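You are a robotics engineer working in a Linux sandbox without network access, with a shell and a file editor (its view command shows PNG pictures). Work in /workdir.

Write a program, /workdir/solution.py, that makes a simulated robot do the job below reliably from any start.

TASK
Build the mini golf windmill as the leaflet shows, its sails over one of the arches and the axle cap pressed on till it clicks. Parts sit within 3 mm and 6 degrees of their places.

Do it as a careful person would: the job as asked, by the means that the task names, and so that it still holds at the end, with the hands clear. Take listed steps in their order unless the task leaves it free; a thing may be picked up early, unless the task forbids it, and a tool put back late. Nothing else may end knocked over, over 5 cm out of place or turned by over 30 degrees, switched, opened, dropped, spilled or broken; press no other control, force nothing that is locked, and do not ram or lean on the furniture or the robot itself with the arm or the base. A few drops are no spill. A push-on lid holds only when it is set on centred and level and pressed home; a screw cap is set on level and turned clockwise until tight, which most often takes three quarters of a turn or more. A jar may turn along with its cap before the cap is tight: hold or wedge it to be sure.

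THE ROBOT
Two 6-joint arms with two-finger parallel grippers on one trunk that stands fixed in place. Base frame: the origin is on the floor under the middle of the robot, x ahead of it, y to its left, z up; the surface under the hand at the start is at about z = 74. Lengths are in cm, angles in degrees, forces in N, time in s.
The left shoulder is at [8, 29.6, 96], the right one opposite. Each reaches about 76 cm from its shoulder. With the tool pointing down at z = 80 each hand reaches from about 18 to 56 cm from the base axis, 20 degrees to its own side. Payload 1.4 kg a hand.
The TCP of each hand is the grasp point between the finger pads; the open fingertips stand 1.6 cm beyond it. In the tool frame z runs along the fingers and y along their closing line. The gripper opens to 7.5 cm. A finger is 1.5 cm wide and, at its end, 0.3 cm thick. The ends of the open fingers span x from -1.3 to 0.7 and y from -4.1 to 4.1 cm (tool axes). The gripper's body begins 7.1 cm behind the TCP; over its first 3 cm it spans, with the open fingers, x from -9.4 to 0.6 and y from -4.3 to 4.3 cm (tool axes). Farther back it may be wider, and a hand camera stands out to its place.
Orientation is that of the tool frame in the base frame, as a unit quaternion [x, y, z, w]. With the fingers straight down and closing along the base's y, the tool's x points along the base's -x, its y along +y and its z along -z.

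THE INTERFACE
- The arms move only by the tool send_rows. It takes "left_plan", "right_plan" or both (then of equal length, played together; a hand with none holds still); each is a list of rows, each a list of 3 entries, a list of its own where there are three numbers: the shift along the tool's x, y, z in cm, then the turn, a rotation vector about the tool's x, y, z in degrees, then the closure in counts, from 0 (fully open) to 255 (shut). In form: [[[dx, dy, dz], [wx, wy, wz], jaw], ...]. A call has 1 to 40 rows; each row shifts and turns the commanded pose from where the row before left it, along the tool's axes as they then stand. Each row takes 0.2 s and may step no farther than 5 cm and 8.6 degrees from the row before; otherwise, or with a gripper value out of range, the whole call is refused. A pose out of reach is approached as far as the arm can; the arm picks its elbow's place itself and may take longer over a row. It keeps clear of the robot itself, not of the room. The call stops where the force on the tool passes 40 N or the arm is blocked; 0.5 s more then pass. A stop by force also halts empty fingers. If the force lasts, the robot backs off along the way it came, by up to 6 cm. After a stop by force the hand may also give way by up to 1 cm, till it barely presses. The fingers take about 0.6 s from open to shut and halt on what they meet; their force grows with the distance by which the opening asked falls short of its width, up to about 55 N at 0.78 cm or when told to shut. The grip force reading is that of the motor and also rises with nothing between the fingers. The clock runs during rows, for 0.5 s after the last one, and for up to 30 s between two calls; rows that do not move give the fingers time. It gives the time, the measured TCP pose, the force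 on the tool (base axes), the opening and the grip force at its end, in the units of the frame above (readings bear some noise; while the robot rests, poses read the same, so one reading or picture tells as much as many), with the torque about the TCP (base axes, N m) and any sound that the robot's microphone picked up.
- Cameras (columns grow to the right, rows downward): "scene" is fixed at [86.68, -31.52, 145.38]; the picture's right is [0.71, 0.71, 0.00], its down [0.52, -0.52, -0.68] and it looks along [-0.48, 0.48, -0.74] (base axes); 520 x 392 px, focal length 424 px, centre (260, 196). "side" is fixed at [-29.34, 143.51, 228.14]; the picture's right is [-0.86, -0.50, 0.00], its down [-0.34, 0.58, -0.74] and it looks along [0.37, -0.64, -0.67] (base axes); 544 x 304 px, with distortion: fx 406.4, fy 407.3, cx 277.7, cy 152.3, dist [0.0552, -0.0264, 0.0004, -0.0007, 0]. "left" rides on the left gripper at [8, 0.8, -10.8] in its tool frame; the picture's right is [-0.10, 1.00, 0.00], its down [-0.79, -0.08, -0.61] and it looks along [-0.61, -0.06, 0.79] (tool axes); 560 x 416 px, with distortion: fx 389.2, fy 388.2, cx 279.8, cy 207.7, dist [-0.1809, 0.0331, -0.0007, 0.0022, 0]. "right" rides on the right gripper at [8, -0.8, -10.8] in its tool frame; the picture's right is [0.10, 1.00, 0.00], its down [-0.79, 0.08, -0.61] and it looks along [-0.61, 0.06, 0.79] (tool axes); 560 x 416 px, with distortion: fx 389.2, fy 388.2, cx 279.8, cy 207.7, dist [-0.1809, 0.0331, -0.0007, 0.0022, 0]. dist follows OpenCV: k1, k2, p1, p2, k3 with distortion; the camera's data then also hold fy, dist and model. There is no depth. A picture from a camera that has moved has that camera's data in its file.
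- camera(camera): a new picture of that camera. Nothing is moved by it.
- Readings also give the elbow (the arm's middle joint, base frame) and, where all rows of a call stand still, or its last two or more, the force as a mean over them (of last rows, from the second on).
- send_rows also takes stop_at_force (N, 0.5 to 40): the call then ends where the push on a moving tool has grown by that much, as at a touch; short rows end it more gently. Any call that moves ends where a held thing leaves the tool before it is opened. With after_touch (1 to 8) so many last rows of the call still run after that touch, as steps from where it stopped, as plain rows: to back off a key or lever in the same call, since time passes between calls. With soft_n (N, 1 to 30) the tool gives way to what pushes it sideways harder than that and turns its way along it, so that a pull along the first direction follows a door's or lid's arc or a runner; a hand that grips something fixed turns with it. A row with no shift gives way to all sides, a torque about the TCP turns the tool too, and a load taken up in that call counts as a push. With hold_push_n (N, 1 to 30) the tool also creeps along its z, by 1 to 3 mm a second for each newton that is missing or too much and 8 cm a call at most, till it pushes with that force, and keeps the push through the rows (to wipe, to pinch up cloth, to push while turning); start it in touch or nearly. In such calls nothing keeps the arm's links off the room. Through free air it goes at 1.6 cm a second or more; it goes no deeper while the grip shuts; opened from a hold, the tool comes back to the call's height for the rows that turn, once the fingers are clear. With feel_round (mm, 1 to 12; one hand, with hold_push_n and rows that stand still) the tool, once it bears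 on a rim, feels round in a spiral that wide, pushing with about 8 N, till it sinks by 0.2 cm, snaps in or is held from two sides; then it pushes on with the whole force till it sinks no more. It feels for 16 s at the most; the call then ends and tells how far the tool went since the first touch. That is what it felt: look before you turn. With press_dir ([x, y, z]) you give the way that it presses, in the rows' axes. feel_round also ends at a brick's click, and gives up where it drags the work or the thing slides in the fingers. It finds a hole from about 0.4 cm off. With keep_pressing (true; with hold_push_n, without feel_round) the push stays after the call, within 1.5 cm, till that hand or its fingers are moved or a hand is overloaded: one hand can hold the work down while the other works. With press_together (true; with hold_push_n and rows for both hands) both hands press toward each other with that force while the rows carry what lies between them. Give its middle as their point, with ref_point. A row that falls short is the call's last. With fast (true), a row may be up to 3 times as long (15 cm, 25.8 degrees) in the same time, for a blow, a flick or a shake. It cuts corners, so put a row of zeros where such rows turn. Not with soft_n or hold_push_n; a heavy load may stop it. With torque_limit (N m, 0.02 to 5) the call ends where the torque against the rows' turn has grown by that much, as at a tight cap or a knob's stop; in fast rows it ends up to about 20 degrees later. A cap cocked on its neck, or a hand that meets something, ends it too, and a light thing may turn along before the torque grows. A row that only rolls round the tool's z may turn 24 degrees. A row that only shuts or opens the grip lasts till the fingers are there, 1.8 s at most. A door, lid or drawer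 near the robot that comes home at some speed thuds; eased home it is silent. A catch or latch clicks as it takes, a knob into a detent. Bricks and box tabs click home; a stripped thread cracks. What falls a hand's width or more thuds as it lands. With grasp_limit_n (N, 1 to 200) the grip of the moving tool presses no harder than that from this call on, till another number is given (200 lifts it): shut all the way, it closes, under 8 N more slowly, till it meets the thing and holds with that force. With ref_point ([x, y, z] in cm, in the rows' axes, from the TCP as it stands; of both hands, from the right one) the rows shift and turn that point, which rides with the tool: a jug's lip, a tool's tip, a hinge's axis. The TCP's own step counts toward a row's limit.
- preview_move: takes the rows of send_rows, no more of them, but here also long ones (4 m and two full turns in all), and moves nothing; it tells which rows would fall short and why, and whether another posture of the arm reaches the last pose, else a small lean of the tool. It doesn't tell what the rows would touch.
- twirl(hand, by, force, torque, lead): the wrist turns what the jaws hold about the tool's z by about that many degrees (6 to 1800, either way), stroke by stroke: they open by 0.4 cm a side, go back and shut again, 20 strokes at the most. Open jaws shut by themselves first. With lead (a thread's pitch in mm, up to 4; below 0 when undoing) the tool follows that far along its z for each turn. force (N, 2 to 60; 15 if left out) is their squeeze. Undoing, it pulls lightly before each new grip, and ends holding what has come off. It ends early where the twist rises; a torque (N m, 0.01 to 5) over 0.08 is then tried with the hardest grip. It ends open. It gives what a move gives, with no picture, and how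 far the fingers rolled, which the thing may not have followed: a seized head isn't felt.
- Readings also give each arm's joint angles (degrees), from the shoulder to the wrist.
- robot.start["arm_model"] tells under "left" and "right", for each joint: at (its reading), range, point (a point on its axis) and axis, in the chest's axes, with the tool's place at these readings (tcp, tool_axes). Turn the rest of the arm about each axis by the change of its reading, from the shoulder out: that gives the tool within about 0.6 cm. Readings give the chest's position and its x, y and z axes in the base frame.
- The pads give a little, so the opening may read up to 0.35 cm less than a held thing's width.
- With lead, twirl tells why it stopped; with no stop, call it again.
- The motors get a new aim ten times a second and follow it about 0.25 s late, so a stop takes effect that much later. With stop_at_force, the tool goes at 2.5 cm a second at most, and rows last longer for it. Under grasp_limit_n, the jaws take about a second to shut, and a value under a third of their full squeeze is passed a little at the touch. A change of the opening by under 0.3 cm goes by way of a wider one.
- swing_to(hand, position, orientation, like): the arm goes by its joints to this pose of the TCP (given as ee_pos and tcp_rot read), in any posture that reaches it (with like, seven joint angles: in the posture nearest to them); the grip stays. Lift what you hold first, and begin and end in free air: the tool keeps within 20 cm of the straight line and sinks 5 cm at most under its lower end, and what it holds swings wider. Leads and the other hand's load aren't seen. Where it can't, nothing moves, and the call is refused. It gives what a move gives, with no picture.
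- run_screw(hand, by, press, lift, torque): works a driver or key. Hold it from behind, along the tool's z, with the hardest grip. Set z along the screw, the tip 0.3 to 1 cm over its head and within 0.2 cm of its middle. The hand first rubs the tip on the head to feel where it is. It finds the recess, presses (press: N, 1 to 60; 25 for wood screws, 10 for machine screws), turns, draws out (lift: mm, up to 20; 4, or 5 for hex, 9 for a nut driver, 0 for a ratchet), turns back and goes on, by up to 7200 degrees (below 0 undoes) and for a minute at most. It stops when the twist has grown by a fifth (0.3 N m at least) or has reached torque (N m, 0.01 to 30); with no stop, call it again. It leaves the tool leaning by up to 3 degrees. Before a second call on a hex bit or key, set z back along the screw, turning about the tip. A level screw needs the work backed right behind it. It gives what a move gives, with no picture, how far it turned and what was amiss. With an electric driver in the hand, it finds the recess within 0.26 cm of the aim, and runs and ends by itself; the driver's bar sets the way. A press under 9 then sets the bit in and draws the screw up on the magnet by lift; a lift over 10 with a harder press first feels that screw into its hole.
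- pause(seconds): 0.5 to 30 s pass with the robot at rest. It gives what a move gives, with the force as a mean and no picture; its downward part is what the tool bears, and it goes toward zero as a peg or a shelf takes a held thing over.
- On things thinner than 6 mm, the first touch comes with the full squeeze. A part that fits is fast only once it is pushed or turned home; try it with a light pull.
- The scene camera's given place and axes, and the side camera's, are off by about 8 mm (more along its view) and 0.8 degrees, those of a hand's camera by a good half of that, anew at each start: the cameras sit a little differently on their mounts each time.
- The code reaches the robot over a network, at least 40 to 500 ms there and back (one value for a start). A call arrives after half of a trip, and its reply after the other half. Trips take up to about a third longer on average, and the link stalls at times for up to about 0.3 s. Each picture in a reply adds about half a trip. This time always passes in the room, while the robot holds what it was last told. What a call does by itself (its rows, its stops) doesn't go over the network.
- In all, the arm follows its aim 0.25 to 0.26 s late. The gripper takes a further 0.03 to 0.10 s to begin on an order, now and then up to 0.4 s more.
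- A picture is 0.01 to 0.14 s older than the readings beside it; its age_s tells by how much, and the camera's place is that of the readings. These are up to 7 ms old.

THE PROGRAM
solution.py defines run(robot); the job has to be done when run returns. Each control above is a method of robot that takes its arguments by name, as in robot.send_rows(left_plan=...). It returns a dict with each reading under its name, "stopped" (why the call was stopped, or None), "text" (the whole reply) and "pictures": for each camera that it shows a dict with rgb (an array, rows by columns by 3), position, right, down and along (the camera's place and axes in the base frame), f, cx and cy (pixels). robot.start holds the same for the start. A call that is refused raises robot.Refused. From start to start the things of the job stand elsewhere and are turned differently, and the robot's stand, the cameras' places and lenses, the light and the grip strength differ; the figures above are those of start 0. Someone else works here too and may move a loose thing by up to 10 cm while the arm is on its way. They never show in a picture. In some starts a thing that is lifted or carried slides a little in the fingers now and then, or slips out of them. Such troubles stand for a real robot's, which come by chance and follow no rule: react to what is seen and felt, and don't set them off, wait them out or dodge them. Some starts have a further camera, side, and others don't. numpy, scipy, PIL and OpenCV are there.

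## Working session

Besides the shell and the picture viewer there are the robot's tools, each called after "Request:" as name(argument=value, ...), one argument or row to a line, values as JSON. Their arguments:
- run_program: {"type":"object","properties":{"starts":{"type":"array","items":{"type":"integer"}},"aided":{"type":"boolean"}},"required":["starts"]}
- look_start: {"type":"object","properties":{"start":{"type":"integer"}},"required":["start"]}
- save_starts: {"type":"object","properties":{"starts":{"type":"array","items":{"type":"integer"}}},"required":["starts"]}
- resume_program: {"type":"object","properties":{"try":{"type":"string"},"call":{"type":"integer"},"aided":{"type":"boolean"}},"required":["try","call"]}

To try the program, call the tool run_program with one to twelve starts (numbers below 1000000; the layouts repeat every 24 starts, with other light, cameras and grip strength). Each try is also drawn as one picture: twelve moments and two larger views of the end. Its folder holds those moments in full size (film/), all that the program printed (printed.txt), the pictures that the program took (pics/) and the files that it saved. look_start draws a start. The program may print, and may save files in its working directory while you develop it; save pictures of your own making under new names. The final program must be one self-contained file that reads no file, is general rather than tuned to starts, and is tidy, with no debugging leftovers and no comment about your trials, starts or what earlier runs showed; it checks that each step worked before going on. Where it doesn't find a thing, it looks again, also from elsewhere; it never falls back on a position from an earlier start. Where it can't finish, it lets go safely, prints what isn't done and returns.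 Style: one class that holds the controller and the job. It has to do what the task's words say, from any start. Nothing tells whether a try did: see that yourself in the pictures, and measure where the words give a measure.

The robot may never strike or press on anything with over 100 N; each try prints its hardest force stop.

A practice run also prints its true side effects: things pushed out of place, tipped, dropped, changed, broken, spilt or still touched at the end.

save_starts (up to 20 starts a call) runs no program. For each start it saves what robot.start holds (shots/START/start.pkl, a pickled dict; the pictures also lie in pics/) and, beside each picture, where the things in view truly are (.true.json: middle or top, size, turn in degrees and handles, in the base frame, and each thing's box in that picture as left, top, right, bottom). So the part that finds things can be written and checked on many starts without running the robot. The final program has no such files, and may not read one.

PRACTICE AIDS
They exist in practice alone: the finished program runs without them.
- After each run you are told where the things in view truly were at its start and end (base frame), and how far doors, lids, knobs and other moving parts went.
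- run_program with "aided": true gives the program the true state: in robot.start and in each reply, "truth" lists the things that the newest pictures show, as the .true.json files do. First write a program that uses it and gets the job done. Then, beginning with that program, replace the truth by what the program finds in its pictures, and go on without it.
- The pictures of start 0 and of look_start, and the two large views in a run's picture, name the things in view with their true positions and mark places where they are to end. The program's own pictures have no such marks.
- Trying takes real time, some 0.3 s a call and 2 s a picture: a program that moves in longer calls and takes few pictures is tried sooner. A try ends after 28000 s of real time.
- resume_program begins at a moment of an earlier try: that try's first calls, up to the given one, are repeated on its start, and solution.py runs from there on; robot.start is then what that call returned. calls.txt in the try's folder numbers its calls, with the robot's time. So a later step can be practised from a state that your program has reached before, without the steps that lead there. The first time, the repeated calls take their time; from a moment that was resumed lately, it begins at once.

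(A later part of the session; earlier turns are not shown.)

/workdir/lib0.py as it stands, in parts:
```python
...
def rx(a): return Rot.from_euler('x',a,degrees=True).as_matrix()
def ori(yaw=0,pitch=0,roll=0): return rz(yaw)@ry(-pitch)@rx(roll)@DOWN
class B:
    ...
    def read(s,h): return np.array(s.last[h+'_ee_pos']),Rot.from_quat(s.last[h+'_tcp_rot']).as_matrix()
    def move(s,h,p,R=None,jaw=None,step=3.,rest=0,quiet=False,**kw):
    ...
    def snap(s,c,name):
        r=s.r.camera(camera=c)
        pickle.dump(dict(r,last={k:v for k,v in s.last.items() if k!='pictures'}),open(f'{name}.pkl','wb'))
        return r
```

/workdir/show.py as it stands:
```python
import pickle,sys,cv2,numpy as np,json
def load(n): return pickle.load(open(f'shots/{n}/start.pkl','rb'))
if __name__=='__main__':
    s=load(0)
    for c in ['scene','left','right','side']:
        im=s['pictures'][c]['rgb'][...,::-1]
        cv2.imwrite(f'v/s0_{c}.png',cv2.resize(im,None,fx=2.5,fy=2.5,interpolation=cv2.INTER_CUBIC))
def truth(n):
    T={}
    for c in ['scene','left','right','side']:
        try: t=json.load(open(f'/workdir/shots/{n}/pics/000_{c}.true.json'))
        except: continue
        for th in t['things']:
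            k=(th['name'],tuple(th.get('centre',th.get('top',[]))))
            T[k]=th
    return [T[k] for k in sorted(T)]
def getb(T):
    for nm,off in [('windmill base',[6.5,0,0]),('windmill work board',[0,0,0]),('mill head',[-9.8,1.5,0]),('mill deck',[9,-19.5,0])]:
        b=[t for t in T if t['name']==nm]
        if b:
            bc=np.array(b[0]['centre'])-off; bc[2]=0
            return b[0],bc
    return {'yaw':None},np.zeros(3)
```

Request:
run_program(
  starts=[5],
  aided=true,
)

```text
start 5: the program ran to its end; ended at 60 s after 66 calls; force stops 0; side effects: none; picture: runs/003_start5/film.png
truly, at the start (base frame, cm): plain mill wall middle [47.0, 27.0, 80.0], turned 0.0 degrees; arched mill wall middle [28.5, 24.0, 78.7], turned -90.0 degrees; plain mill wall middle [47.0, 21.0, 80.0], turned 0.0 degrees; arched mill wall middle [34.5, 24.0, 78.7], turned -90.0 degrees; mill deck middle [48.0, -15.5, 76.0], turned -90.0 degrees; tower tube middle [21.8, 13.4, 78.8], turned -55.0 degrees; mill head middle [29.2, 5.5, 78.9], turned -90.0 degrees; cork spacer middle [32.2, 11.7, 75.4], turned 148.0 degrees; sail cross middle [32.5, -15.0, 75.5], turned -90.0 degrees; yellow axle cap middle [20.7, -0.1, 74.6], turned -94.0 degrees; green long-sleeved shirt middle [38.1, 45.1, 76.6], its own corners (two of the hem, then the upper outer ends) [[33.5, 44.5, 74.3], [33.0, 48.9, 74.1], [40.6, 51.2, 75.6], [46.0, 41.5, 74.4]], the middle of its top edge [41.4, 54.9, 74.2], 17% lying open; windmill base middle [45.5, 4.0, 75.5], turned -90.0 degrees; windmill work board middle [39.0, 4.0, 75.5], turned -90.0 degrees; red t-shirt middle [35.2, -38.0, 76.2], its own corners (two of the hem, then the upper outer ends) [[30.1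, -40.4, 74.3], [35.6, -37.4, 74.2], [38.4, -44.2, 74.1], [30.8, -26.5, 74.1]], the middle of its top edge [39.7, -34.5, 74.2], 22% lying open; windmill leaflet middle [67.5, 5.1, 87.3], turned -93.0 degrees; folded t-shirt middle [61.1, -35.0, 77.1], turned -89.0 degrees
truly, at the end (base frame, cm): plain mill wall middle [47.0, 27.0, 80.0], turned 0.0 degrees; arched mill wall middle [28.5, 24.0, 78.7], turned -90.0 degrees; plain mill wall middle [47.0, 21.0, 80.0], turned 0.0 degrees; arched mill wall middle [34.5, 24.0, 78.7], turned -90.0 degrees; mill deck middle [48.0, -15.5, 76.0], turned -90.0 degrees; tower tube middle [21.8, 13.4, 78.8], turned -55.0 degrees; mill head middle [29.2, 5.5, 78.9], turned -90.0 degrees; cork spacer middle [32.2, 11.7, 75.4], turned 148.0 degrees; sail cross middle [32.5, -15.0, 75.5], turned -90.0 degrees; yellow axle cap middle [20.7, -0.1, 74.6], turned -94.0 degrees; windmill base middle [45.5, 4.0, 75.5], turned -90.0 degrees; windmill work board middle [39.0, 4.0, 75.5], turned -90.0 degrees; green long-sleeved shirt middle [38.1, 45.1, 76.6], its own corners (two of the hem, then the upper outer ends) [[33.5, 44.5, 74.3], [33.0, 48.9, 74.1], [40.6, 51.2, 75.6], [46.0, 41.5, 74.4]], the middle of its top edge [41.4, 54.9, 74.2], 17% lying open; windmill leaflet middle [67.5, 5.1, 87.3], turned -93.0 degrees; red t-shirt middle [35.2, -38.0, 76.2], its own corners (two of the hem, then the upper outer ends) [[30.1, -40.4, 74.3], [35.6, -37.4, 74.2], [38.4, -44.2, 74.1], [30.8, -26.5, 74.1]], the middle of its top edge [39.7, -34.5, 74.2], 22% lying open; folded t-shirt middle [61.1, -35.0, 77.1], turned -89.0 degrees
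 49.4, 86.5, 90.3, 32.7] None []
right t 47.0 cmd [40.  -5.  96.1] err [-0.15 -0.59 -0.2 ] [ 0.2 -0.9 -0.1] F [-4.3, -4.0, -1.7] w 7.51 J [32.6, 43.8, 0.0, 48.7, 86.6, 90.3, 32.7] None []
right t 47.9 cmd [40.  -5.  96.2] err [-0.19 -0.61 -0.27] [ 0.2 -0.9 -0.1] F [-3.6, -3.4, -1.8] w 7.51 J [32.6, 43.8, 0.0, 48.7, 86.7, 90.3, 32.7] None []
right t 48.7 cmd [40.  -5.  96.3] err [-0.05 -0.57 -0.28] [ 0.3 -1.  -0.2] F [-4.4, -2.6, -1.6] w 7.51 J [32.6, 44.0, 0.0, 48.0, 87.0, 90.3, 32.7] None []
right t 49.5 cmd [40.  -5.  96.4] err [-0.02 -0.55 -0.28] [ 0.5 -1.  -0.1] F [-4.7, -2.8, -1.5] w 7.51 J [32.6, 44.0, 0.0, 47.8, 87.1, 90.3, 32.7] None []
right t 50.4 cmd [40.  -5.  96.5] err [ 0.04 -0.54 -0.33] [ 0.3 -1.1 -0.2] F [-4.9, -3.4, -2.2] w 7.51 J [32.6, 44.0, 0.0, 47.6, 87.1, 90.3, 32.7] None []
right t 51.2 cmd [40.  -5.  96.6] err [ 0.04 -0.47 -0.37] [ 0.5 -1.4 -0.1] F [-3.7, -3.2, -1.4] w 7.51 J [32.6, 44.0, 0.0, 47.4, 87.1, 90.3, 32.7] None []
right t 52.2 cmd [40.  -5.  96.5] err [ 0.03 -0.47 -0.27] [ 0.5 -1.4 -0.1] F [1.2, 0.7, 1.1] w 7.51 J [32.6, 44.0, 0.0, 47.5, 87.1, 90.3, 32.7] None []
right t 53.0 cmd [40.  -5.  96.4] err [-0.06 -0.54 -0.33] [ 0.3 -1.  -0.1] F [0.9, 0.7, 1.0] w 7.51 J [32.6, 44.0, 0.0, 47.9, 87.1, 90.3, 32.7] None []
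right t 53.9 cmd [40.  -5.  96.3] err [-0.05 -0.56 -0.24] [ 0.3 -1.  -0.1] F [-2.1, 0.2, -0.8] w 7.51 J [32.6, 44.0, 0.0, 47.9, 87.1, 90.3, 32.7] None []
right t 54.7 cmd [40.  -5.  96.2] err [-0.05 -0.54 -0.18] [ 0.3 -1.  -0.1] F [-0.2, -0.5, 2.2] w 7.51 J [32.6, 44.0, 0.0, 48.0, 87.0, 90.3, 32.7] None []
right t 55.5 cmd [40.  -5.  96.1] err [-0.34 -0.7  -0.44] [-0.2 -0.3 -0.1] F [0.2, 0.1, 0.3] w 7.51 J [32.6, 44.0, 0.0, 49.0, 86.9, 90.3, 32.7] None []
right t 56.4 cmd [40. -5. 96.] err [-0.41 -0.75 -0.44] [-0.3 -0.1 -0.1] F [4.2, 1.5, 0.6] w 7.51 J [32.6, 44.0, 0.0, 49.3, 86.8, 90.3, 32.7] None []
right t 57.3 cmd [40.  -5.  95.9] err [-0.35 -0.74 -0.4 ] [-0.3 -0.1 -0.1] F [3.5, 1.6, 1.8] w 7.51 J [32.6, 44.0, 0.0, 49.4, 86.7, 90.3, 32.7] None []
right t 58.1 cmd [40.  -5.  95.8] err [-0.31 -0.72 -0.34] [-0.3 -0.1 -0.1] F [2.5, 1.5, 1.2] w 7.51 J [32.6, 44.0, 0.0, 49.5, 86.5, 90.3, 32.7] None []
right t 59.0 cmd [40.  -5.  95.7] err [-0.31 -0.72 -0.24] [-0.3 -0.1 -0.1] F [1.7, 1.8, 1.3] w 7.51 J [32.6, 44.0, 0.0, 49.6, 86.5, 90.3, 32.7] None []
right t 59.8 cmd [40. -5. 96.] err [-0.33 -0.72 -0.51] [-0.2 -0.1 -0.1] F [3.4, 3.0, 1.0] w 7.51 J [32.6, 43.9, 0.0, 49.5, 86.5, 90.3, 32.7] None []
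32.665682554244995
```

```bash
cd /workdir && ls runs/003_start5 runs/003_start5/pics; head -c 7500 runs/003_start5/printed.txt | cut -c1-420
```

```text
runs/003_start5:
calls.txt
film
film.png
leaf0.pkl
leaf1.pkl
leaf2.pkl
leaf3.pkl
leaf4.pkl
leaf5.pkl
leaf6.pkl
pics
printed.txt
solution.py

runs/003_start5/pics:
000_left.json
000_left.png
000_right.json
000_right.png
000_scene.json
000_scene.png
000_side.json
000_side.png
002_left.json
002_left.png
004_left.json
004_left.png
007_left.json
007_left.png
009_left.json
009_left.png
012_right.json
012_right.png
014_right.json
014_right.png
016_right.json
016_right.png
/workdir/runs/003_start5 ['.link', 'solution.py', 'printed.txt', 'pics']
left t 3.4 cmd [ 44.  15. 106.] err [-0.43 -0.01 -0.18] [-0.   0.6 -1.1] F [-2.8, 1.1, -2.9] w 7.51 J [25.1, 10.4, 0.0, 78.8, 58.7, 103.2, 20.2] None []
t: 3.4
left_ee_pos: [43.57, 14.99, 105.82]
left_tcp_rot: [0.009, 0.955, -0.003, 0.296]
left_wrist_force: [-2.8, 1.1, -2.9]
left_torque: [0.0, 0.04, -0.02]
left_width: 7.51
left_finger_force: 0.0
left_joint angles: [25.1, 10.4, 0.0, 78.8, 58.7, 103.2, 20.2]
left_elbow: [12.09, 27.09, 122.0]
right_ee_pos: [31.21, -12.01, 96.75]
right_tcp_rot: [-0.004, 1.0, 0.004, 0.002]
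right_wrist_force: [0.4, 0.8, 0.3]
right_torque: [0.01, -0.02, -0.01]
right_width: 7.51
right_finger_force: 0.2
right_joint angles: [31.2, 15.9, 0.0, 89.1, 74.5, 89.7, 30.8]
right_elbow: [13.91, -25.2, 121.41]
left joints allow a turn about the tool's z of: [140.0, -100.0]
chest position: [-0.0, 0.01, 96.0]
chest axes: [[1.0, 0.0, 0.0], [0.0, 1.0, 0.0], [0.0, 0.0, 1.0]]
dict_keys(['stopped', 'text', 'taken', 'truth', 'pictures']) taken
2.2730445861816406
left t 4.8 cmd [ 52.  15. 102.] err [-0.34  0.28 -0.04] [0.2 0.2 0.8] F [-3.6, 0.6, -1.9] w 7.51 J [20.5, 26.2, 0.0, 66.9, 54.0, 102.1, 17.7] None []
3.4445180892944336
left t 6.4 cmd [48. 15. 93.] err [-0.44  0.48 -0.33] [ 1.2  1.4 -0.4] F [3.6, -1.8, -0.4] w 7.51 J [21.6, 22.6, 0.0, 91.2, 39.6, 101.0, 18.3] None []
4.843137979507446
left t 9.3 cmd [ 30.  35. 100.] err [ 0.28 -0.1  -0.26] [ 0.1 -0.6  0.9] F [0.0, -0.2, -1.9] w 7.51 J [-9.8, 3.6, 0.0, 96.8, 79.0, 90.0, -8.9] None []
7.30035138130188
right t 11.7 cmd [ 52.  -5. 102.] err [-0.47 -0.08 -0.01] [ 0.6  0.9 -0. ] F [-4.1, -3.1, -2.4] w 7.51 J [31.8, 41.7, 0.0, 41.3, 66.8, 106.8, 27.6] None []
9.08194899559021
right t 13.3 cmd [48. -5. 93.] err [-0.44 -0.52 -0.27] [-1.6  1.1  0.1] F [3.9, 2.8, 0.2] w 7.51 J [33.7, 34.0, 0.0, 73.6, 48.5, 106.6, 29.7] None []
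10.550742149353027
right t 14.9 cmd [48.  5. 96.] err [0.56 0.36 0.17] [ 1.9 -1.6  0.8] F [-2.0, -1.2, -0.4] w 7.51 J [42.7, 60.3, 0.0, 19.6, 74.4, 109.2, 38.1] None []
11.814387798309326
right t 16.7 cmd [40. -5. 96.] err [ 0.32 -0.49 -0.45] [-0.5 -1.1 -0.7] F [4.3, 2.7, 0.8] w 7.51 J [32.6, 45.2, 0.0, 47.0, 87.0, 91.0, 33.4] None []
right t 17.6 cmd [40. -5. 96.] err [ 0.09 -0.48 -0.42] [ 0.  -0.7 -0.3] F [3.4, 3.0, 1.3] w 7.51 J [32.6, 44.9, 0.0, 47.5, 87.1, 90.4, 33.0] None []
right t 18.4 cmd [40. -5. 96.] err [ 0.09 -0.48 -0.41] [ 0.  -0.7 -0.3] F [3.6, 2.4, 0.2] w 7.51 J [32.6, 44.9, 0.0, 47.5, 87.1, 90.4, 33.0] None []
right t 19.2 cmd [40. -5. 96.] err [ 0.08 -0.46 -0.43] [ 0.  -0.7 -0.3] F [-0.2, -0.2, -0.7] w 7.51 J [32.6, 45.0, 0.0, 47.4, 87.0, 90.4, 33.0] None []
right t 20.0 cmd [40.1 -5.  96. ] err [ 0.05 -0.46 -0.36] [ 0.1 -0.8 -0.5] F [-2.4, -1.4, -1.4] w 7.51 J [32.5, 45.0, 0.0, 47.2, 87.0, 90.4, 33.0] None []
right t 20.9 cmd [40.2 -5.  96. ] err [ 0.13 -0.44 -0.2 ] [ 0.5 -1.3 -0.3] F [-4.7, -2.9, -1.4] w 7.51 J [32.5, 45.0, 0.0, 46.7, 87.0, 90.4, 32.9] None []
right t 21.7 cmd [40.3 -5.  96. ] err [ 0.03 -0.44 -0.2 ] [ 0.5 -1.3 -0.3] F [-5.1, -2.9, -1.5] w 7.51 J [32.5, 45.0, 0.0, 46.7, 87.0, 90.4, 32.9] None []
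right t 22.5 cmd [40.4 -5.  96. ] err [ 0.14 -0.39 -0.23] [ 0.5 -1.4 -0.3] F [-4.5, -3.4, -1.9] w 7.51 J [32.4, 45.3, 0.0, 46.2, 87.0, 90.4, 32.8] None []
right t 23.4 cmd [40.5 -5.  96. ] err [ 0.08 -0.38 -0.25] [ 0.5 -1.4 -0.3] F [-5.0, -3.1, -2.4] w 7.51 J [32.4, 45.5, 0.0, 46.0, 87.0, 90.4, 32.7] None []
right t 24.2 cmd [40.6 -5.  96. ] err [-0.01 -0.38 -0.25] [ 0.5 -1.4 -0.3] F [-5.3, -3.0, -2.1] w 7.51 J [32.4, 45.5, 0.0, 46.0, 87.0, 90.3, 32.7] None []
right t 25.0 cmd [40.5 -5.  96. ] err [ 0.09 -0.38 -0.26] [ 0.5 -1.4 -0.3] F [-4.7, -2.8, -2.1] w 7.51 J [32.4, 45.5, 0.0, 46.0, 87.0, 90.3, 32.7] None []
right t 25.8 cmd [40.4 -5.  96. ] err [ 0.08 -0.44 -0.38] [ 0.3 -1.1 -0.3] F [1.3, 0.8, 1.5] w 7.51 J [32.4, 45.4, 0.0, 46.4, 87.0, 90.3, 32.7] None []
right t 26.7 cmd [40.3 -5.  96. ] err [-0.11 -0.53 -0.61] [-0.1 -0.5 -0.3] F [4.5, 3.0, 0.6] w 7.51 J [32.5, 45.3, 0.0, 47.3, 87.0, 90.3, 32.8] None []
right t 27.5 cmd [40.2 -5.  96. ] err [-0.03 -0.54 -0.6 ] [-0.1 -0.5 -0.3] F [4.3, 3.5, 1.5] w 7.51 J [32.5, 45.2, 0.0, 47.4, 87.0, 90.3, 32.8] None []
right t 28.5 cmd [40.1 -5.  96. ] err [-0.26 -0.65 -0.64] [-0.3 -0.1 -0.2] F [4.0, 2.5, 0.7] w 7.51 J [32.6, 44.7, 0.0, 48.5, 86.9, 90.3, 32.8] None []
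right t 29.6 cmd [40. -5. 96.] err [-0.28 -0.66 -0.58] [-0.3 -0.1 -0.1] F [4.5, 3.2, 1.5] w 7.51 J [32.7, 44.4, 0.0, 48.8, 86.9, 90.3, 32.8] None []
right t 30.4 cmd [39.9 -5.  96. ] err [-0.24 -0.7  -0.6 ] [-0.3  0.  -0.1] F [4.6, 2.3, 1.4] w 7.51 J [32.7, 44.3, 0.0, 49.1, 86.9, 90.3, 32.8] None []
right t 31.2 cmd [39.8 -5.  96. ] err [-0.31 -0.72 -0.59] [-0.3  0.   0. ] F [4.8, 3.1, 1.3] w 7.51 J [32.8, 43.8, 0.0, 50.0, 86.5, 90.3, 32.8] None []
right t 32.0 cmd [39.7 -5.  96. ] err [-0.36 -0.79 -0.56] [-0.5  0.1  0. ] F [5.1, 2.9, 1.0] w 7.51 J [32.8, 43.3, 0.0, 50.8, 86.3, 90.3, 32.8] None []
right t 32.9 cmd [40. -5. 96.] err [-0.19 -0.58 -0.26] [ 0.1 -0.8 -0.1] F [-4.7, -3.5, -1.5] w 7.51 J [32.7, 43.7, 0.0, 49.3, 86.2, 90.3, 32.8] None []
right t 33.7 cmd [40.  -4.9 96. ] err [-0.22 -0.64 -0.25] [ 0.2 -0.8 -0.1] F [-3.2, -3.1, -1.6] w 7.51 J [32.7, 43.7, 0.0, 49.3, 86.2, 90.3, 32.8] None []
right t 34.5 cmd [40.  -4.8 96. ] err [-0.16 -0.64 -0.26] [ 0.2 -0.9  0. ] F [-4.7, -3.3, -1.7] w 7.51 J [32.8, 44.0, 0.0, 48.8, 86.4, 90.3, 32.8] None []
right t 35.4 cmd [40.  -4.7 96. ] err [-0.06 -0.6  -0.27] [ 0.2 -1.   0.1] F [-4.5, -3.1, -1.6] w 7.51 J [32.9, 44.4, 0.0, 48.1, 86.6, 90.3, 32.8] None []
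right t 36.2 cmd [40.  -4.6 96. ] err [-0.14 -0.71 -0.3 ] [ 0.2 -0.9  0.1] F [-3.4, -3.1, -1.5] w 7.51 J [33.0, 44.4, 0.0, 48.1, 86.7, 90.3, 32.8] None []
right t 37.0 cmd [40.  -4.5 96. ] err [-0.15 -0.64 -0.31] [ 0.2 -0.9  0.3] F [-4.0, -3.5, -1.6] w 7.51 J [33.1, 44.6, 0.0, 47.7, 86.8, 90.3, 32.8] None []
right t 37.9 cmd [40.  -4.4 96. ] err [-0.17 -0.69 -0.32] [ 0.2 -0.9  0.3] F [-1.0, -1.4, -0.3] w 7.51 J [33.2, 44.7, 0.0, 47.6, 86.8, 90.3, 32.9] None []
right t 38.7 cmd [40.  -4.5 96. ] err [-0.13 -0.64 -0.3 ] [ 0.2 -0.9  0.2] F [-3.5, -1.6, -0.8] w 7.51 J [33.1, 44.7, 0.0, 47.4, 87.0, 90.3, 32.9] None []
right t 39.5 cmd [40.  -4.6 96. ] err [-0.16 -0.61 -0.34] [ 0.1 -0.8  0.1] F [1.4, -0.2, 0.7] w 7.51 J [33.1, 44.7, 0.0, 47.6, 87.0, 90.3, 32.9] None []
right t 40.4 cmd [40.  -4.7 96. ] err [-0.13 -0.55 -0.34] [ 0.1 -0.8  0.1] F [1.0, 1.4, 0.8] w 7.51 J [33.0, 44.7, 0.0, 47.7, 87.0, 90.3, 32.9] None []
right t 41.2 cmd [40.  -4.8 96. ] err [-0.23 -0.62 -0.51] [-0.2 -0.2  0. ] F [3.2, 3.2, 0.7] w 7.51 J [32.9, 44.6, 0.0, 48.2, 86.9, 90.3, 32.9] None []
right t 42.0 cmd [40.  -4.9 96. ] err [-0.33 -0.73 -0.63] [-0.5  0.  -0.1] F [5.4, 2.1, 1.5] w 7.51 J [32.7, 44.5, 0.0, 48.9, 86.9, 90.3, 32.9] None []
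right t 42.9 cmd [40. -5. 96.] err [-0.33 -0.66 -0.59] [-0.5  0.  -0.2] F [4.5, 2.4, 0.2] w 7.51 J [32.7, 44.4, 0.0, 48.9, 86.9, 90.3, 32.9] None []
right t 43.7 cmd [40.  -5.1 96. ] err [-0.42 -0.68 -0.58] [-0.5  0.1 -0.2] F [5.2, 3.2, 1.3] w 7.51 J [32.6, 44.0, 0.0, 49.6, 86.7, 90.3, 32.9] None []
right t 44.5 cmd [40.  -5.2 96. ] err [-0.33 -0.66 -0.61] [-0.5  0.  -0.3] F [4.0, 2.1, 0.7] w 7.51 J [32.5, 44.0, 0.0, 49.6, 86.6, 90.3, 32.9] None []
right t 45.4 cmd [40.  -5.3 96. ] err [-0.38 -0.71 -0.55] [-0.5  0.1 -0.3] F [4.7, 2.5, 2.0] w 7.51 J [32.3, 43.6, 0.0, 50.2, 86.4, 90.3, 32.7] None []
right t 46.2 cmd [40. -5. 96.] err [-0.26 -0.7  -0.31] [ 0.  -0.5 -0.1] F [-2.9,
```

```bash
cd /workdir && python3 - <<'E'
import pickle,cv2,numpy as np
ims=[]
for i in [0,1,2,4,5,6]:
    r=pickle.load(open(f'runs/003_start5/leaf{i}.pkl','rb'))
    p=list(r['pictures'].values())[0]
    ims.append(p['rgb'][::-1,::-1,::-1])
cv2.imwrite('v/a.png',np.vstack([np.hstack(ims[:3]),np.hstack(ims[3:])]))
E
```

```text
(no output)
```

View /workdir/v/a.png

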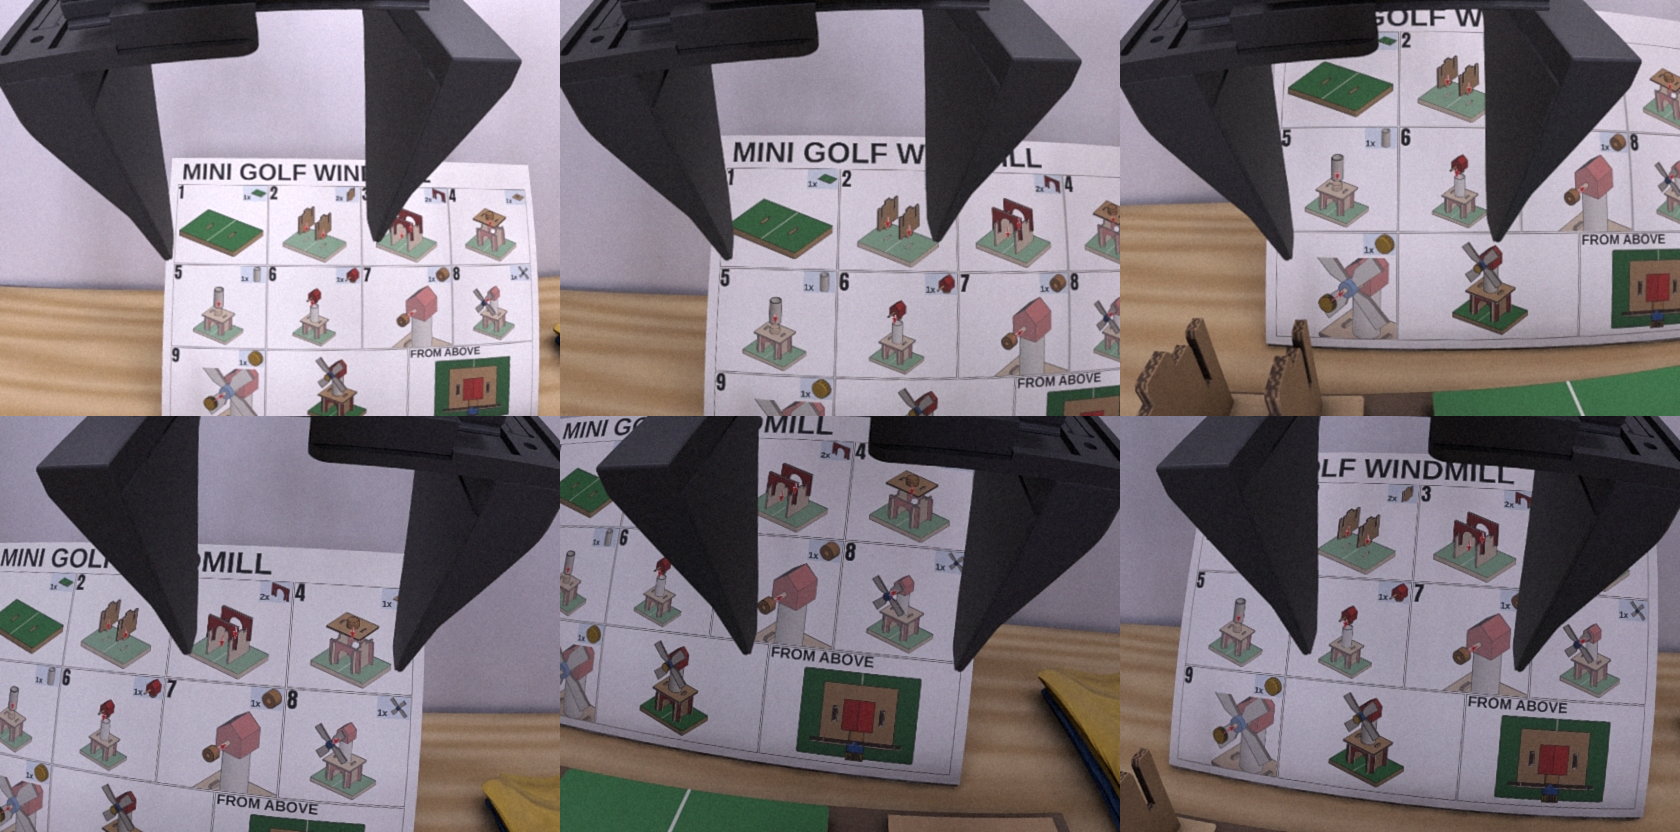

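```bash
cd /workdir && cat > kin.py <<'E'
from lib0 import *
def rotv(w):
    a=np.linalg.norm(w)
    if a<1e-12: return np.eye(3)
    k=w/a;K=np.array([[0,-k[2],k[1]],[k[2],0,-k[0]],[-k[1],k[0],0]])
    return np.eye(3)+np.sin(a)*K+(1-np.cos(a))*K@K
class Kin:
    IDX=[0,1,3,4,5,6]
    def __init__(s,start,h):
        m=start['arm_model'][h]; c=np.array(start['chest position']); A=np.array(start['chest axes']).T
        s.at=np.array(m['at'])[s.IDX]; s.rng=np.array(m['range'])[s.IDX]
        s.P=np.array(m['point'])[s.IDX]@A.T+c; s.A=np.array(m['axis'])[s.IDX]@A.T
        s.A/=np.linalg.norm(s.A,axis=1)[:,None]
        s.p=A@m['tcp']+c; s.R=Rot.from_matrix(A@np.array(m['tool_axes']).T).as_matrix()
    def fk(s,q,full=False):
        R=np.eye(3);t=np.zeros(3);P=[];A=[]
        for i in range(6):
            P.append(R@s.P[i]+t);A.append(R@s.A[i])
            Ri=rotv(s.A[i]*np.radians(q[i]-s.at[i]))
            t=t+R@(s.P[i]-Ri@s.P[i]);R=R@Ri
        p=R@s.p+t;R=R@s.R
        if not full: return p,R
        P=np.array(P);A=np.array(A)
        return p,R,np.vstack([np.cross(A,p-P).T,A.T]),P
    def ik(s,p,R,q=None):
        q=np.array([20,30,80,50,90,0.]) if q is None else np.array(q,float)
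        for it in range(60):
            a,Q,J,_=s.fk(q,True)
            e=np.r_[p-a,Rot.from_matrix(R@Q.T).as_rotvec()*20];J[3:]*=20
            if np.linalg.norm(e)<1e-3:break
            d=np.degrees(np.linalg.solve(J.T@J+np.eye(6)*min(5,np.linalg.norm(e)),J.T@e))
            q=np.clip(q+d*min(1,25/np.abs(d).max()),s.rng[:,0],s.rng[:,1])
        m=min((q-s.rng[:,0]).min(),(s.rng[:,1]-q).min(),q[2]-15)
        return q,(m if np.linalg.norm(e)<.02 else -np.linalg.norm(e))
E
python3 - <<'E'
from kin import *
from show import *
s=load(0); K={h:Kin(s,h) for h in('left','right')}
boards=[(49,9),(49,4),(49,-6),(49,-11),(44,-11),(39,-11),(39,4),(34,9),(34,-11)]
def tab(name,off,Rs):
    print(name,[k for k in Rs])
    for h in K:
        print('  ',h[0],' | '.join(' '.join('%3d'%np.floor(K[h].ik(np.array([b[0],b[1],0])+off,R)[1]) for R in Rs.values()) for b in boards))
print(boards)
tab('plain pick',[8,17,88],{p:ori(0,p) for p in(0,20,40)})
tab('plain place',[6.5,-3.7,88],{p:ori(0,p) for p in(20,35,50)})
for yw in(-90,90):
  tab('arch pick %d'%yw,[-10.5,20,82],{p:rx(-p)@ori(yw) for p in(0,25,50)})
  tab('arch place %d'%yw,[10,0,88],{p:rx(-p)@ori(yw) for p in(20,35,50,65)})
tab('deck pick',[9,-19.5,77],{p:ori(0,p) for p in(0,20,40)})
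tab('deck place',[6.5,0,89],{p:ori(0,p) for p in(0,20,40)})
tab('tube place',[6.5,0,95],{p:ori(0,p) for p in(0,20,40)})
tab('head place',[6.5,0,100],{p:ori(0,p) for p in(20,35,50)})
tab('axle',[-5,0,96.5],{p:ori(0,p) for p in(70,90)})
tab('axle camup',[-5,0,96.5],{p:rx(p)@ori(0,90) for p in(-90,90,180)})
tab('near pick',[-18.5,0,75.5],{p:ori(p,0) for p in(-60,0,60)})
E
```

```text
[(49, 9), (49, 4), (49, -6), (49, -11), (44, -11), (39, -11), (39, 4), (34, 9), (34, -11)]
plain pick [0, 20, 40]
   l  -4  34  73 |  -4  32  71 |  -5  13  64 |  -7  -2  55 |  -4  29  65 |  -3  38  66 |  16  48  55 |  26  53  41 |  15  43  63
   r -19 -15 -11 | -16 -12  -9 | -12  -8  -4 | -10  -6  -1 |  -8  -4  35 |  -5  -1  51 | -12  -8  -5 | -12  -9  -6 |  -3  25  54
plain place [20, 35, 50]
   l  -1  50  64 |  -3  33  60 |  -7  -3  20 |  -9  -6  -3 |  -7  -4   3 |  -5  -2  34 |  32  55  55 |  43  63  53 |  -3  20  45
   r  -5  -1  44 |  -3  31  60 |  24  56  67 |  31  60  71 |  41  66  58 |  46  63  47 |  31  54  54 |  29  49  49 |  50  52  37
arch pick -90 [0, 25, 50]
   l  37  24   4 |  45  33  17 |  40  51  39 |  36  56  41 |  41  54  40 |  45  43  28 |  38  33  12 |  24  20  -4 |  48  34  17
   r -15 -19 -22 | -12 -16 -20 |  -8 -12 -16 |  -7 -12 -14 |  -9 -12 -20 | -11 -13 -22 | -14 -17 -21 | -17 -20 -24 | -13 -15 -23
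arch place -90 [20, 35, 50, 65]
   l  -4  -2  -1  24 |  -5  -3  -1  26 |  -8  -5  -3  -1 |  -9  -7  -4  -2 |  -7  -4  -1  36 |  -4  -1  39  38 |  21  36  42  27 |  33  43  40  25 |  -2  36  51  40
   r -12 -14 -17 -18 | -10 -12 -14 -16 |  -6 -10 -12 -14 |  -6  -9 -12 -13 |  -7 -11  -8 -11 |  -1 -10 -11 -16 |  -9 -11 -14 -16 |  -9 -11 -16 -17 |  -1  -4 -15 -19
arch pick 90 [0, 25, 50]
   l  33  43  31 |  25  37  40 |   8  18  26 |   0   9  13 |  -2   6  10 |  -3   1   7 |  23  33  40 |  23  28  39 |  -6  -2   2
   r -13 -19 -24 | -10 -16 -21 |  -5 -10 -16 |  -2  -8 -15 |  13  -6 -15 |  21  -5 -18 |  -7 -13 -19 | -10 -16 -22 |  27  -6 -14
arch place 90 [20, 35, 50, 65]
   l  -2  -1  -4  17 |  -2  -1  -4  -9 |  -5  -3  -2  -7 |  -7  -5  -5  -7 |  -5  -3 -17 -34 |  -4  -4  -6  -9 |   6   7   7   1 |  10  13  15  13 |  -5  -5  -7 -10
   r -15 -17 -19 -21 | -13 -15 -17 -18 |  -9 -10 -12 -15 |  -7  -9 -11 -13 |  -7  -9 -11 -14 |  -6 -11 -14 -17 |  -9 -12 -15 -18 |  -9 -13 -16 -20 |   1 -10 -15 -20
deck pick [0, 20, 40]
   l -11  -7  -3 | -13  -9  -5 | -18 -14 -11 | -20 -17 -14 | -18 -15 -12 | -16 -13 -10 |  -8  -5  -1 |  -4  24  56 | -14 -11  -8
   r  -5  27  65 |  -4  40  68 |  -3  50  72 |  -3  51  72 |  22  62  60 |  36  70  46 |  30  65  55 |  37  67  50 |  45  55  34
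deck place [0, 20, 40]
   l  -5  17  63 |  -6  -2  54 | -10  -5  -2 | -12  -7  -3 |  -9  -5  -1 |  -7  -3  34 |  -3  35  64 |  18  44  57 |  -5  -1  43
   r -11  -6  -2 |  -9  -5  24 |  -6  -1  59 |  -5  24  65 |  -5  36  69 |  10  42  64 |  -4  21  54 |  -4  17  47 |  20  46  54
tube place [0, 20, 40]
   l  -7  -2  50 |  -8  -3  42 | -11  -7  -2 | -13  -9  -4 | -10  -6  -3 |  -8  -5  12 | -10  22  52 |   5  31  57 |  -7  -3  29
   r -12  -8  -4 | -10  -6  -1 |  -7  -3  47 |  -7  -1  52 |  -8  22  57 |  -5  29  59 |  -7  -1  41 |  -7  -1  34 |   6  33  59
head place [20, 35, 50]
   l  -3  27  58 |  -5  -1  50 |  -8  -5  -1 | -10  -7  -3 |  -8  -5  -2 |  -6  -3  23 |   6  33  57 |  20  39  58 |  -4  -1  33
   r  -9  -6  -3 |  -7  -4  16 |  -4  13  55 |  -3  30  60 |   5  37  63 |  17  40  63 |  -4  19  47 |  -3  10  38 |  21  41  60
axle [70, 90]
   l  43  18 |  44  21 |  36  28 |  33  25 |  29  19 |  25  13 |  31  17 |  28  11 |  21   6
   r  34  26 |  37  28 |  46  20 |  40  17 |  33  16 |  28  11 |  27  16 |  21   7 |  27   7
axle camup [-90, 90, 180]
   l   2  10 -21 |   6  15 -22 |  17  25 -22 |  23  23 -22 |  19  17 -21 |  15  12 -19 |  -1   9 -20 |  -4   1 -17 |   7   5 -12
   r  24  20 -22 |  25  14 -22 |  13   4 -22 |   8   0 -21 |   4  -3 -19 |   0  -4 -18 |  14   8 -20 |   6   8 -13 |  -1  -3 -16
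near pick [-60, 0, 60]
   l  55  56  25 |  49  51  18 |  34  38   7 |  21  28   3 |  29  36  -1 |  35  40  -3 |  58  53   4 |  40  35   2 |  38  44  -6
   r   5  33  27 |   9  41  38 |  20  53  52 |  28  57  57 |  22  48  51 |  15  39  42 |  -2  51  47 |  -5  47  42 |   5  31  36
```

```bash
cd /workdir && cat > body.py <<'E'
def lookpose(T,yaw,pitch,d,ang=21):
    R=ori(yaw,pitch); v=np.array([-np.sin(np.radians(ang)),0,np.cos(np.radians(ang))])
    return np.array(T)-R@(v*d+[8,0,-10.8]),R
def run(robot):
    b=B(robot); K={h:Kin(robot.start,h) for h in('left','right')}
    O=np.array([39,4,0.])
    n=[0]
    def look(h,T,yaw,pitch,d,**kw):
        p,R=lookpose(O+T,yaw,pitch,d,**kw)
        q,m=K[h].ik(p,R)
        print(n[0],h,T,yaw,pitch,d,p.round(1),round(m))
        if m>2:
            p0=b.cmd[h][0]
            b.move(h,np.r_[(p0[:2]+p[:2])/2,max(p0[2],p[2],92)],quiet=True)
            b.move(h,p,R,rest=2,quiet=True); b.snap(h,'c%02d'%n[0])
            if b.last['stopped']: print(b.last['stopped'])
        n[0]+=1
    b.move('right',[28,-35,98],ori(),quiet=True)
    L='left'
    look(L,[8,20,80],-80,35,30); look(L,[8,20,80],-45,25,28); look(L,[8,20,80],0,10,27); look(L,[8,20,80],70,30,30)
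    look(L,[-7.5,20,79],0,30,31); look(L,[-7.5,20,79],-85,5,26); look(L,[-7.5,20,79],-40,20,28)
    look(L,[6.5,0,76],0,5,29);look(L,[6.5,0,76],-60,20,33); look(L,[-8,1.5,79],-80,25,28); look(L,[-8,1.5,79],-30,0,25)
    look(L,[-17,9.4,79],-30,0,27);look(L,[0,10,75],-20,10,42);
    b.move(L,b.cmd[L][0],jaw=255,rest=4);b.snap(L,'lshut')
    b.move(L,b.cmd[L][0],jaw=170,rest=4);b.snap(L,'lhalf')
    b.move('left',[28,40,98],ori(),jaw=0,quiet=True)
    L='right'
    look(L,[6.5,0,76],40,25,28); look(L,[6.5,0,76],80,15,26); look(L,[-8,1.5,79],80,40,26);look(L,[-8,1.5,79],20,35,29)
    look(L,[9,-19.5,75],0,0,24); look(L,[9,-19.5,75],50,35,28);look(L,[-6.5,-19,75],0,-5,25); look(L,[-6.5,-19,75],40,30,27); look(L,[-18.3,-4.1,75],40,15,22); look(L,[0,-10,75],20,10,42)
    b.move(L,b.cmd[L][0],jaw=255,rest=4);b.snap(L,'rshut')
    b.move(L,b.cmd[L][0],jaw=170,rest=4);b.snap(L,'rhalf')
    # is the base fixed?
    b.move(L,O+[2,-12,84],ori(0,20),jaw=255);b.move(L,O+[2,-12,77.3]); b.snap(L,'p0')
    b.move(L,O+[2,-7,77.3],step=.5,stop_at_force=15);b.snap(L,'p1')
    b.cmd[L]=b.read(L)
    b.move(L,O+[2,-13,80]);b.move(L,[38,-8,100],ori(0,20),jaw=0)
    # the right hand from the left camera
    for i,(yaw,pitch) in enumerate([(-80,65),(-70,45)]):
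        p,R=lookpose([37,-8,108],yaw,pitch,42); print(K['left'].ik(p,R))
        b.move('left',p,R,rest=2); b.snap('left','hand%d'%i)
    b.move(L,[38,-8,100],ori(80,20)); b.snap('left','hand2');b.snap('scene','hand2s')
    b.move(L,[38,-8,100],ori(80,20),jaw=255,rest=4); b.snap('left','hand3')
E
(cat lib0.py; tail -n +2 kin.py; cat body.py) > solution.py
cat > mont.py <<'E'
import pickle,cv2,numpy as np,sys,glob
def pic(f):
    r=pickle.load(open(f,'rb')); return list(r['pictures'].values())[0]
def grid(ims,nc,out):
    H=max(i.shape[0] for i in ims);W=max(i.shape[1] for i in ims)
    ims=[np.pad(i,((0,H-i.shape[0]),(0,W-i.shape[1]),(0,0))) for i in ims]
    while len(ims)%nc: ims.append(ims[0]*0)
    cv2.imwrite(out,np.vstack([np.hstack(ims[i:i+nc]) for i in range(0,len(ims),nc)]))
def mont(fs,nc=3,out='v/a.png',crop=None,sc=1):
    ims=[]
    for f in fs:
        p=pic(f); im=p['rgb'][...,::-1]
        if im.shape[1]==560: im=im[::-1,::-1]
        if crop: im=im[crop[1]:crop[3],crop[0]:crop[2]]
        im=cv2.resize(im.copy(),None,fx=sc,fy=sc,interpolation=cv2.INTER_CUBIC)
        cv2.putText(im,f.split('/')[-1][:-4],(3,14),0,.5,(0,255,255),1);ims.append(im)
    grid(ims,nc,out)
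E
```

```text
(no output)
```

Request:
run_program(
  starts=[5],
  aided=true,
)

```text
start 5: the program ran to its end; ended at 118 s after 95 calls; force stops 0; side effects: none; picture: runs/004_start5/film.png
truly, at the start (base frame, cm): plain mill wall middle [47.0, 27.0, 80.0], turned 0.0 degrees; arched mill wall middle [28.5, 24.0, 78.7], turned -90.0 degrees; plain mill wall middle [47.0, 21.0, 80.0], turned 0.0 degrees; arched mill wall middle [34.5, 24.0, 78.7], turned -90.0 degrees; mill deck middle [48.0, -15.5, 76.0], turned -90.0 degrees; tower tube middle [21.8, 13.4, 78.8], turned -55.0 degrees; mill head middle [29.2, 5.5, 78.9], turned -90.0 degrees; cork spacer middle [32.2, 11.7, 75.4], turned 148.0 degrees; sail cross middle [32.5, -15.0, 75.5], turned -90.0 degrees; yellow axle cap middle [20.7, -0.1, 74.6], turned -94.0 degrees; green long-sleeved shirt middle [38.1, 45.1, 76.6], its own corners (two of the hem, then the upper outer ends) [[33.5, 44.5, 74.3], [33.0, 48.9, 74.1], [40.6, 51.2, 75.6], [46.0, 41.5, 74.4]], the middle of its top edge [41.4, 54.9, 74.2], 17% lying open; windmill base middle [45.5, 4.0, 75.5], turned -90.0 degrees; windmill work board middle [39.0, 4.0, 75.5], turned -90.0 degrees; red t-shirt middle [35.2, -38.0, 76.2], its own corners (two of the hem, then the upper outer ends) [[30.1, -40.4, 74.3], [35.6, -37.4, 74.2], [38.4, -44.2, 74.1], [30.8, -26.5, 74.1]], the middle of its top edge [39.7, -34.5, 74.2], 22% lying open; windmill leaflet middle [67.5, 5.1, 87.3], turned -93.0 degrees; folded t-shirt middle [61.1, -35.0, 77.1], turned -89.0 degrees
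truly, at the end (base frame, cm): plain mill wall middle [47.0, 27.0, 80.0], turned 0.0 degrees; arched mill wall middle [28.5, 24.0, 78.7], turned -90.0 degrees; plain mill wall middle [47.0, 21.0, 80.0], turned 0.0 degrees; arched mill wall middle [34.5, 24.0, 78.7], turned -90.0 degrees; mill deck middle [48.0, -15.5, 76.0], turned -90.0 degrees; tower tube middle [21.8, 13.4, 78.8], turned -55.0 degrees; mill head middle [29.2, 5.5, 78.9], turned -90.0 degrees; cork spacer middle [32.2, 11.7, 75.4], turned 148.0 degrees; sail cross middle [32.5, -15.0, 75.5], turned -90.0 degrees; yellow axle cap middle [20.7, -0.1, 74.6], turned -94.0 degrees; windmill base middle [45.5, 4.0, 75.5], turned -90.0 degrees; windmill work board middle [39.0, 4.0, 75.5], turned -90.0 degrees; windmill leaflet middle [67.5, 5.1, 87.3], turned -93.0 degrees; red t-shirt middle [35.2, -38.0, 76.2], its own corners (two of the hem, then the upper outer ends) [[30.1, -40.4, 74.3], [35.6, -37.4, 74.2], [38.4, -44.2, 74.1], [30.8, -26.5, 74.1]], the middle of its top edge [39.7, -34.5, 74.2], 22% lying open; folded t-shirt middle [61.1, -35.0, 77.1], turned -89.0 degrees; folded t-shirt middle [61.0, -35.9, 75.0], turned -91.0 degrees
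 [39.1 -1.4 89. ] 53
14 right [6.5, 0, 76] 80 15 26 [44.7 -0.7 88.7] 24
15 right [-8, 1.5, 79] 80 40 26 [29.3 -4.  88.5] 44
16 right [-8, 1.5, 79] 20 35 29 [20.4  1.6 91. ] 54
17 right [9, -19.5, 75] 0 0 24 [ 47.4 -15.5  86.6] 15
18 right [9, -19.5, 75] 50 35 28 [ 41.3 -23.5  86.4] 51
19 right [-6.5, -19, 75] 0 -5 25 [ 32.6 -15.   87.6] 28
20 right [-6.5, -19, 75] 40 30 27 [ 25.9 -20.6  86.6] 23
21 right [-18.3, -4.1, 75] 40 15 22 [18.9 -1.6 84.4] 53
22 right [0, -10, 75] 20 10 42 [ 27.8 -10.1 101.8] 12
right t 96.8 cmd [ 27.84 -10.06 101.75] err [ 0.18 -2.56  1.4 ] [ 1.7 -2.8  0.2] F [2.2, 0.3, 0.5] w 0.0 J [37.6, 0.2, 0.0, 91.7, 75.2, 93.2, 17.1] None []
right t 98.9 cmd [ 27.84 -10.06 101.75] err [ 0.2  -2.56  1.39] [ 1.9 -2.7  0.1] F [-1.1, -0.4, 0.0] w 2.52 J [37.5, 0.3, 0.0, 91.7, 75.2, 93.1, 17.1] None []
right t 101.3 cmd [41. -8. 84.] err [-0.03 -2.14  2.05] [ 1.3 -0.9  0.9] F [-3.2, -1.5, 0.9] w 0.0 J [30.4, 24.3, 0.0, 102.5, 34.3, 99.0, 28.3] None []
right t 102.5 cmd [41.  -8.  77.3] err [ 0.43 -1.88  2.17] [ 1.3 -1.2  0.4] F [0.9, -0.2, 1.2] w 0.0 J [30.4, 32.1, 0.0, 107.6, 21.2, 99.3, 28.6] None []
right t 105.3 cmd [41.  -3.  77.3] err [ 1.11 -1.52  2.43] [ 2.5 -2.6  0.6] F [-2.3, -2.6, 0.2] w 0.0 J [36.2, 37.1, 0.0, 98.6, 24.3, 101.1, 34.1] None []
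right t 106.5 cmd [41. -9. 80.] err [-0.57 -0.49 -0.36] [-1.5  1.2 -1.4] F [2.2, 1.3, -1.8] w 0.0 J [32.0, 30.8, 0.0, 109.1, 21.3, 100.7, 31.2] None []
right t 108.6 cmd [ 38.  -8. 100.] err [0.51 0.56 0.01] [ 0.8 -1.2 -0.1] F [-1.9, -2.2, -1.5] w 7.51 J [36.1, 19.0, 0.0, 77.6, 65.6, 101.7, 34.4] None []
(array([ -7.85325671,  -4.3106544 ,  85.27027445,  88.        ,
        25.10476505, -84.67652595]), np.float64(-2.9423106978751594))
left t 110.2 cmd [ 32.01  20.29 113.62] err [-8.97 -1.92 -5.71] [-18.3  34.9 114.3] F [0.3, 1.5, -1.6] w 7.45 J [60.4, -28.1, 0.0, 108.9, 87.6, 136.1, 107.9] None []
(array([ 18.02436864,   5.22880868,  34.33311698,  88.        ,
        56.10519206, -41.61444652]), np.float64(-10.60717776633678))
left t 111.8 cmd [ 28.42  15.56 123.1 ] err [-0.25  6.37 -8.64] [-21.4  26.5 113.6] F [-1.0, -0.4, -2.0] w 7.45 J [23.4, -19.0, 0.0, 84.2, 86.8, 109.0, 73.9] None []
right t 115.0 cmd [ 38.  -8. 100.] err [0.15 0.1  0.01] [-0.6 -0.3 -2.4] F [-3.2, -1.0, -1.8] w 7.51 J [33.2, 20.2, 0.0, 75.5, 69.9, 76.8, -42.9] None []
right t 117.4 cmd [ 38.  -8. 100.] err [ 0.05  0.02 -0.05] [-0.6 -0.  -1.1] F [-3.0, -0.7, -0.8] w 0.0 J [33.1, 20.2, 0.0, 75.6, 70.2, 76.3, -44.1] None []
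```

```bash
cd /workdir && head -16 runs/004_start5/printed.txt; sed -n '20,24p' runs/004_start5/calls.txt | cut -c1-200; python3 -c "
from mont import *
fs=sorted(glob.glob('runs/004_start5/c*.pkl'))
mont(fs[:12]);mont(fs[12:]+['runs/004_start5/rshut.pkl','runs/004_start5/hand2s.pkl'],out='v/b.png')"
```

```text
0 left [8, 20, 80] -80 35 30 [44.9 35.9 92.5] 13
1 left [8, 20, 80] -45 25 28 [41.1 29.9 93. ] 40
2 left [8, 20, 80] 0 10 27 [42.8 24.  93.9] 26
3 left [8, 20, 80] 70 30 30 [43.2 13.7 93.5] 7
4 left [-7.5, 20, 79] 0 30 31 [19.7 24.  93.2] 30
5 left [-7.5, 20, 79] -85 5 26 [31.3 26.5 92.3] 27
6 left [-7.5, 20, 79] -40 20 28 [26.  28.6 92.7] 35
7 left [6.5, 0, 76] 0 5 29 [41.7  4.  92. ] 12
8 left [6.5, 0, 76] -60 20 33 [40.3 13.  93.5] 36
9 left [-8, 1.5, 79] -80 25 28 [29.6 13.7 92. ] 43
10 left [-8, 1.5, 79] -30 0 25 [30.2  6.  91.5] 21
11 left [-17, 9.4, 79] -30 0 27 [20.5 14.2 93.4] 23
12 left [0, 10, 75] -20 10 42 [ 27.8  18.1 101.8] 13
left t 51.6 cmd [ 27.84  18.06 101.75] err [-2.87  1.15  3.36] [-16.9 -20.   83.7] F [0.2, -1.1, 0.6] w 0.0 J [37.8, -26.8, 0.0, 110.7, 79.5, 115.0, 101.1] None []
left t 53.6 cmd [ 27.84  18.06 101.75] err [-2.78  1.25  3.35] [-16.7 -20.1  84. ] F [-0.4, -0.4, -2.7] w 2.52 J [37.5, -26.7, 0.0, 110.6, 79.4, 114.9, 101.0] None []
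13 right [6.5, 0, 76] 40 25 28 [39.1 -1.4 89. ] 53
20 26.1 s send_rows
21 28.1 s send_rows
22 28.2 s camera
23 29.9 s send_rows
24 32.3 s send_rows
```

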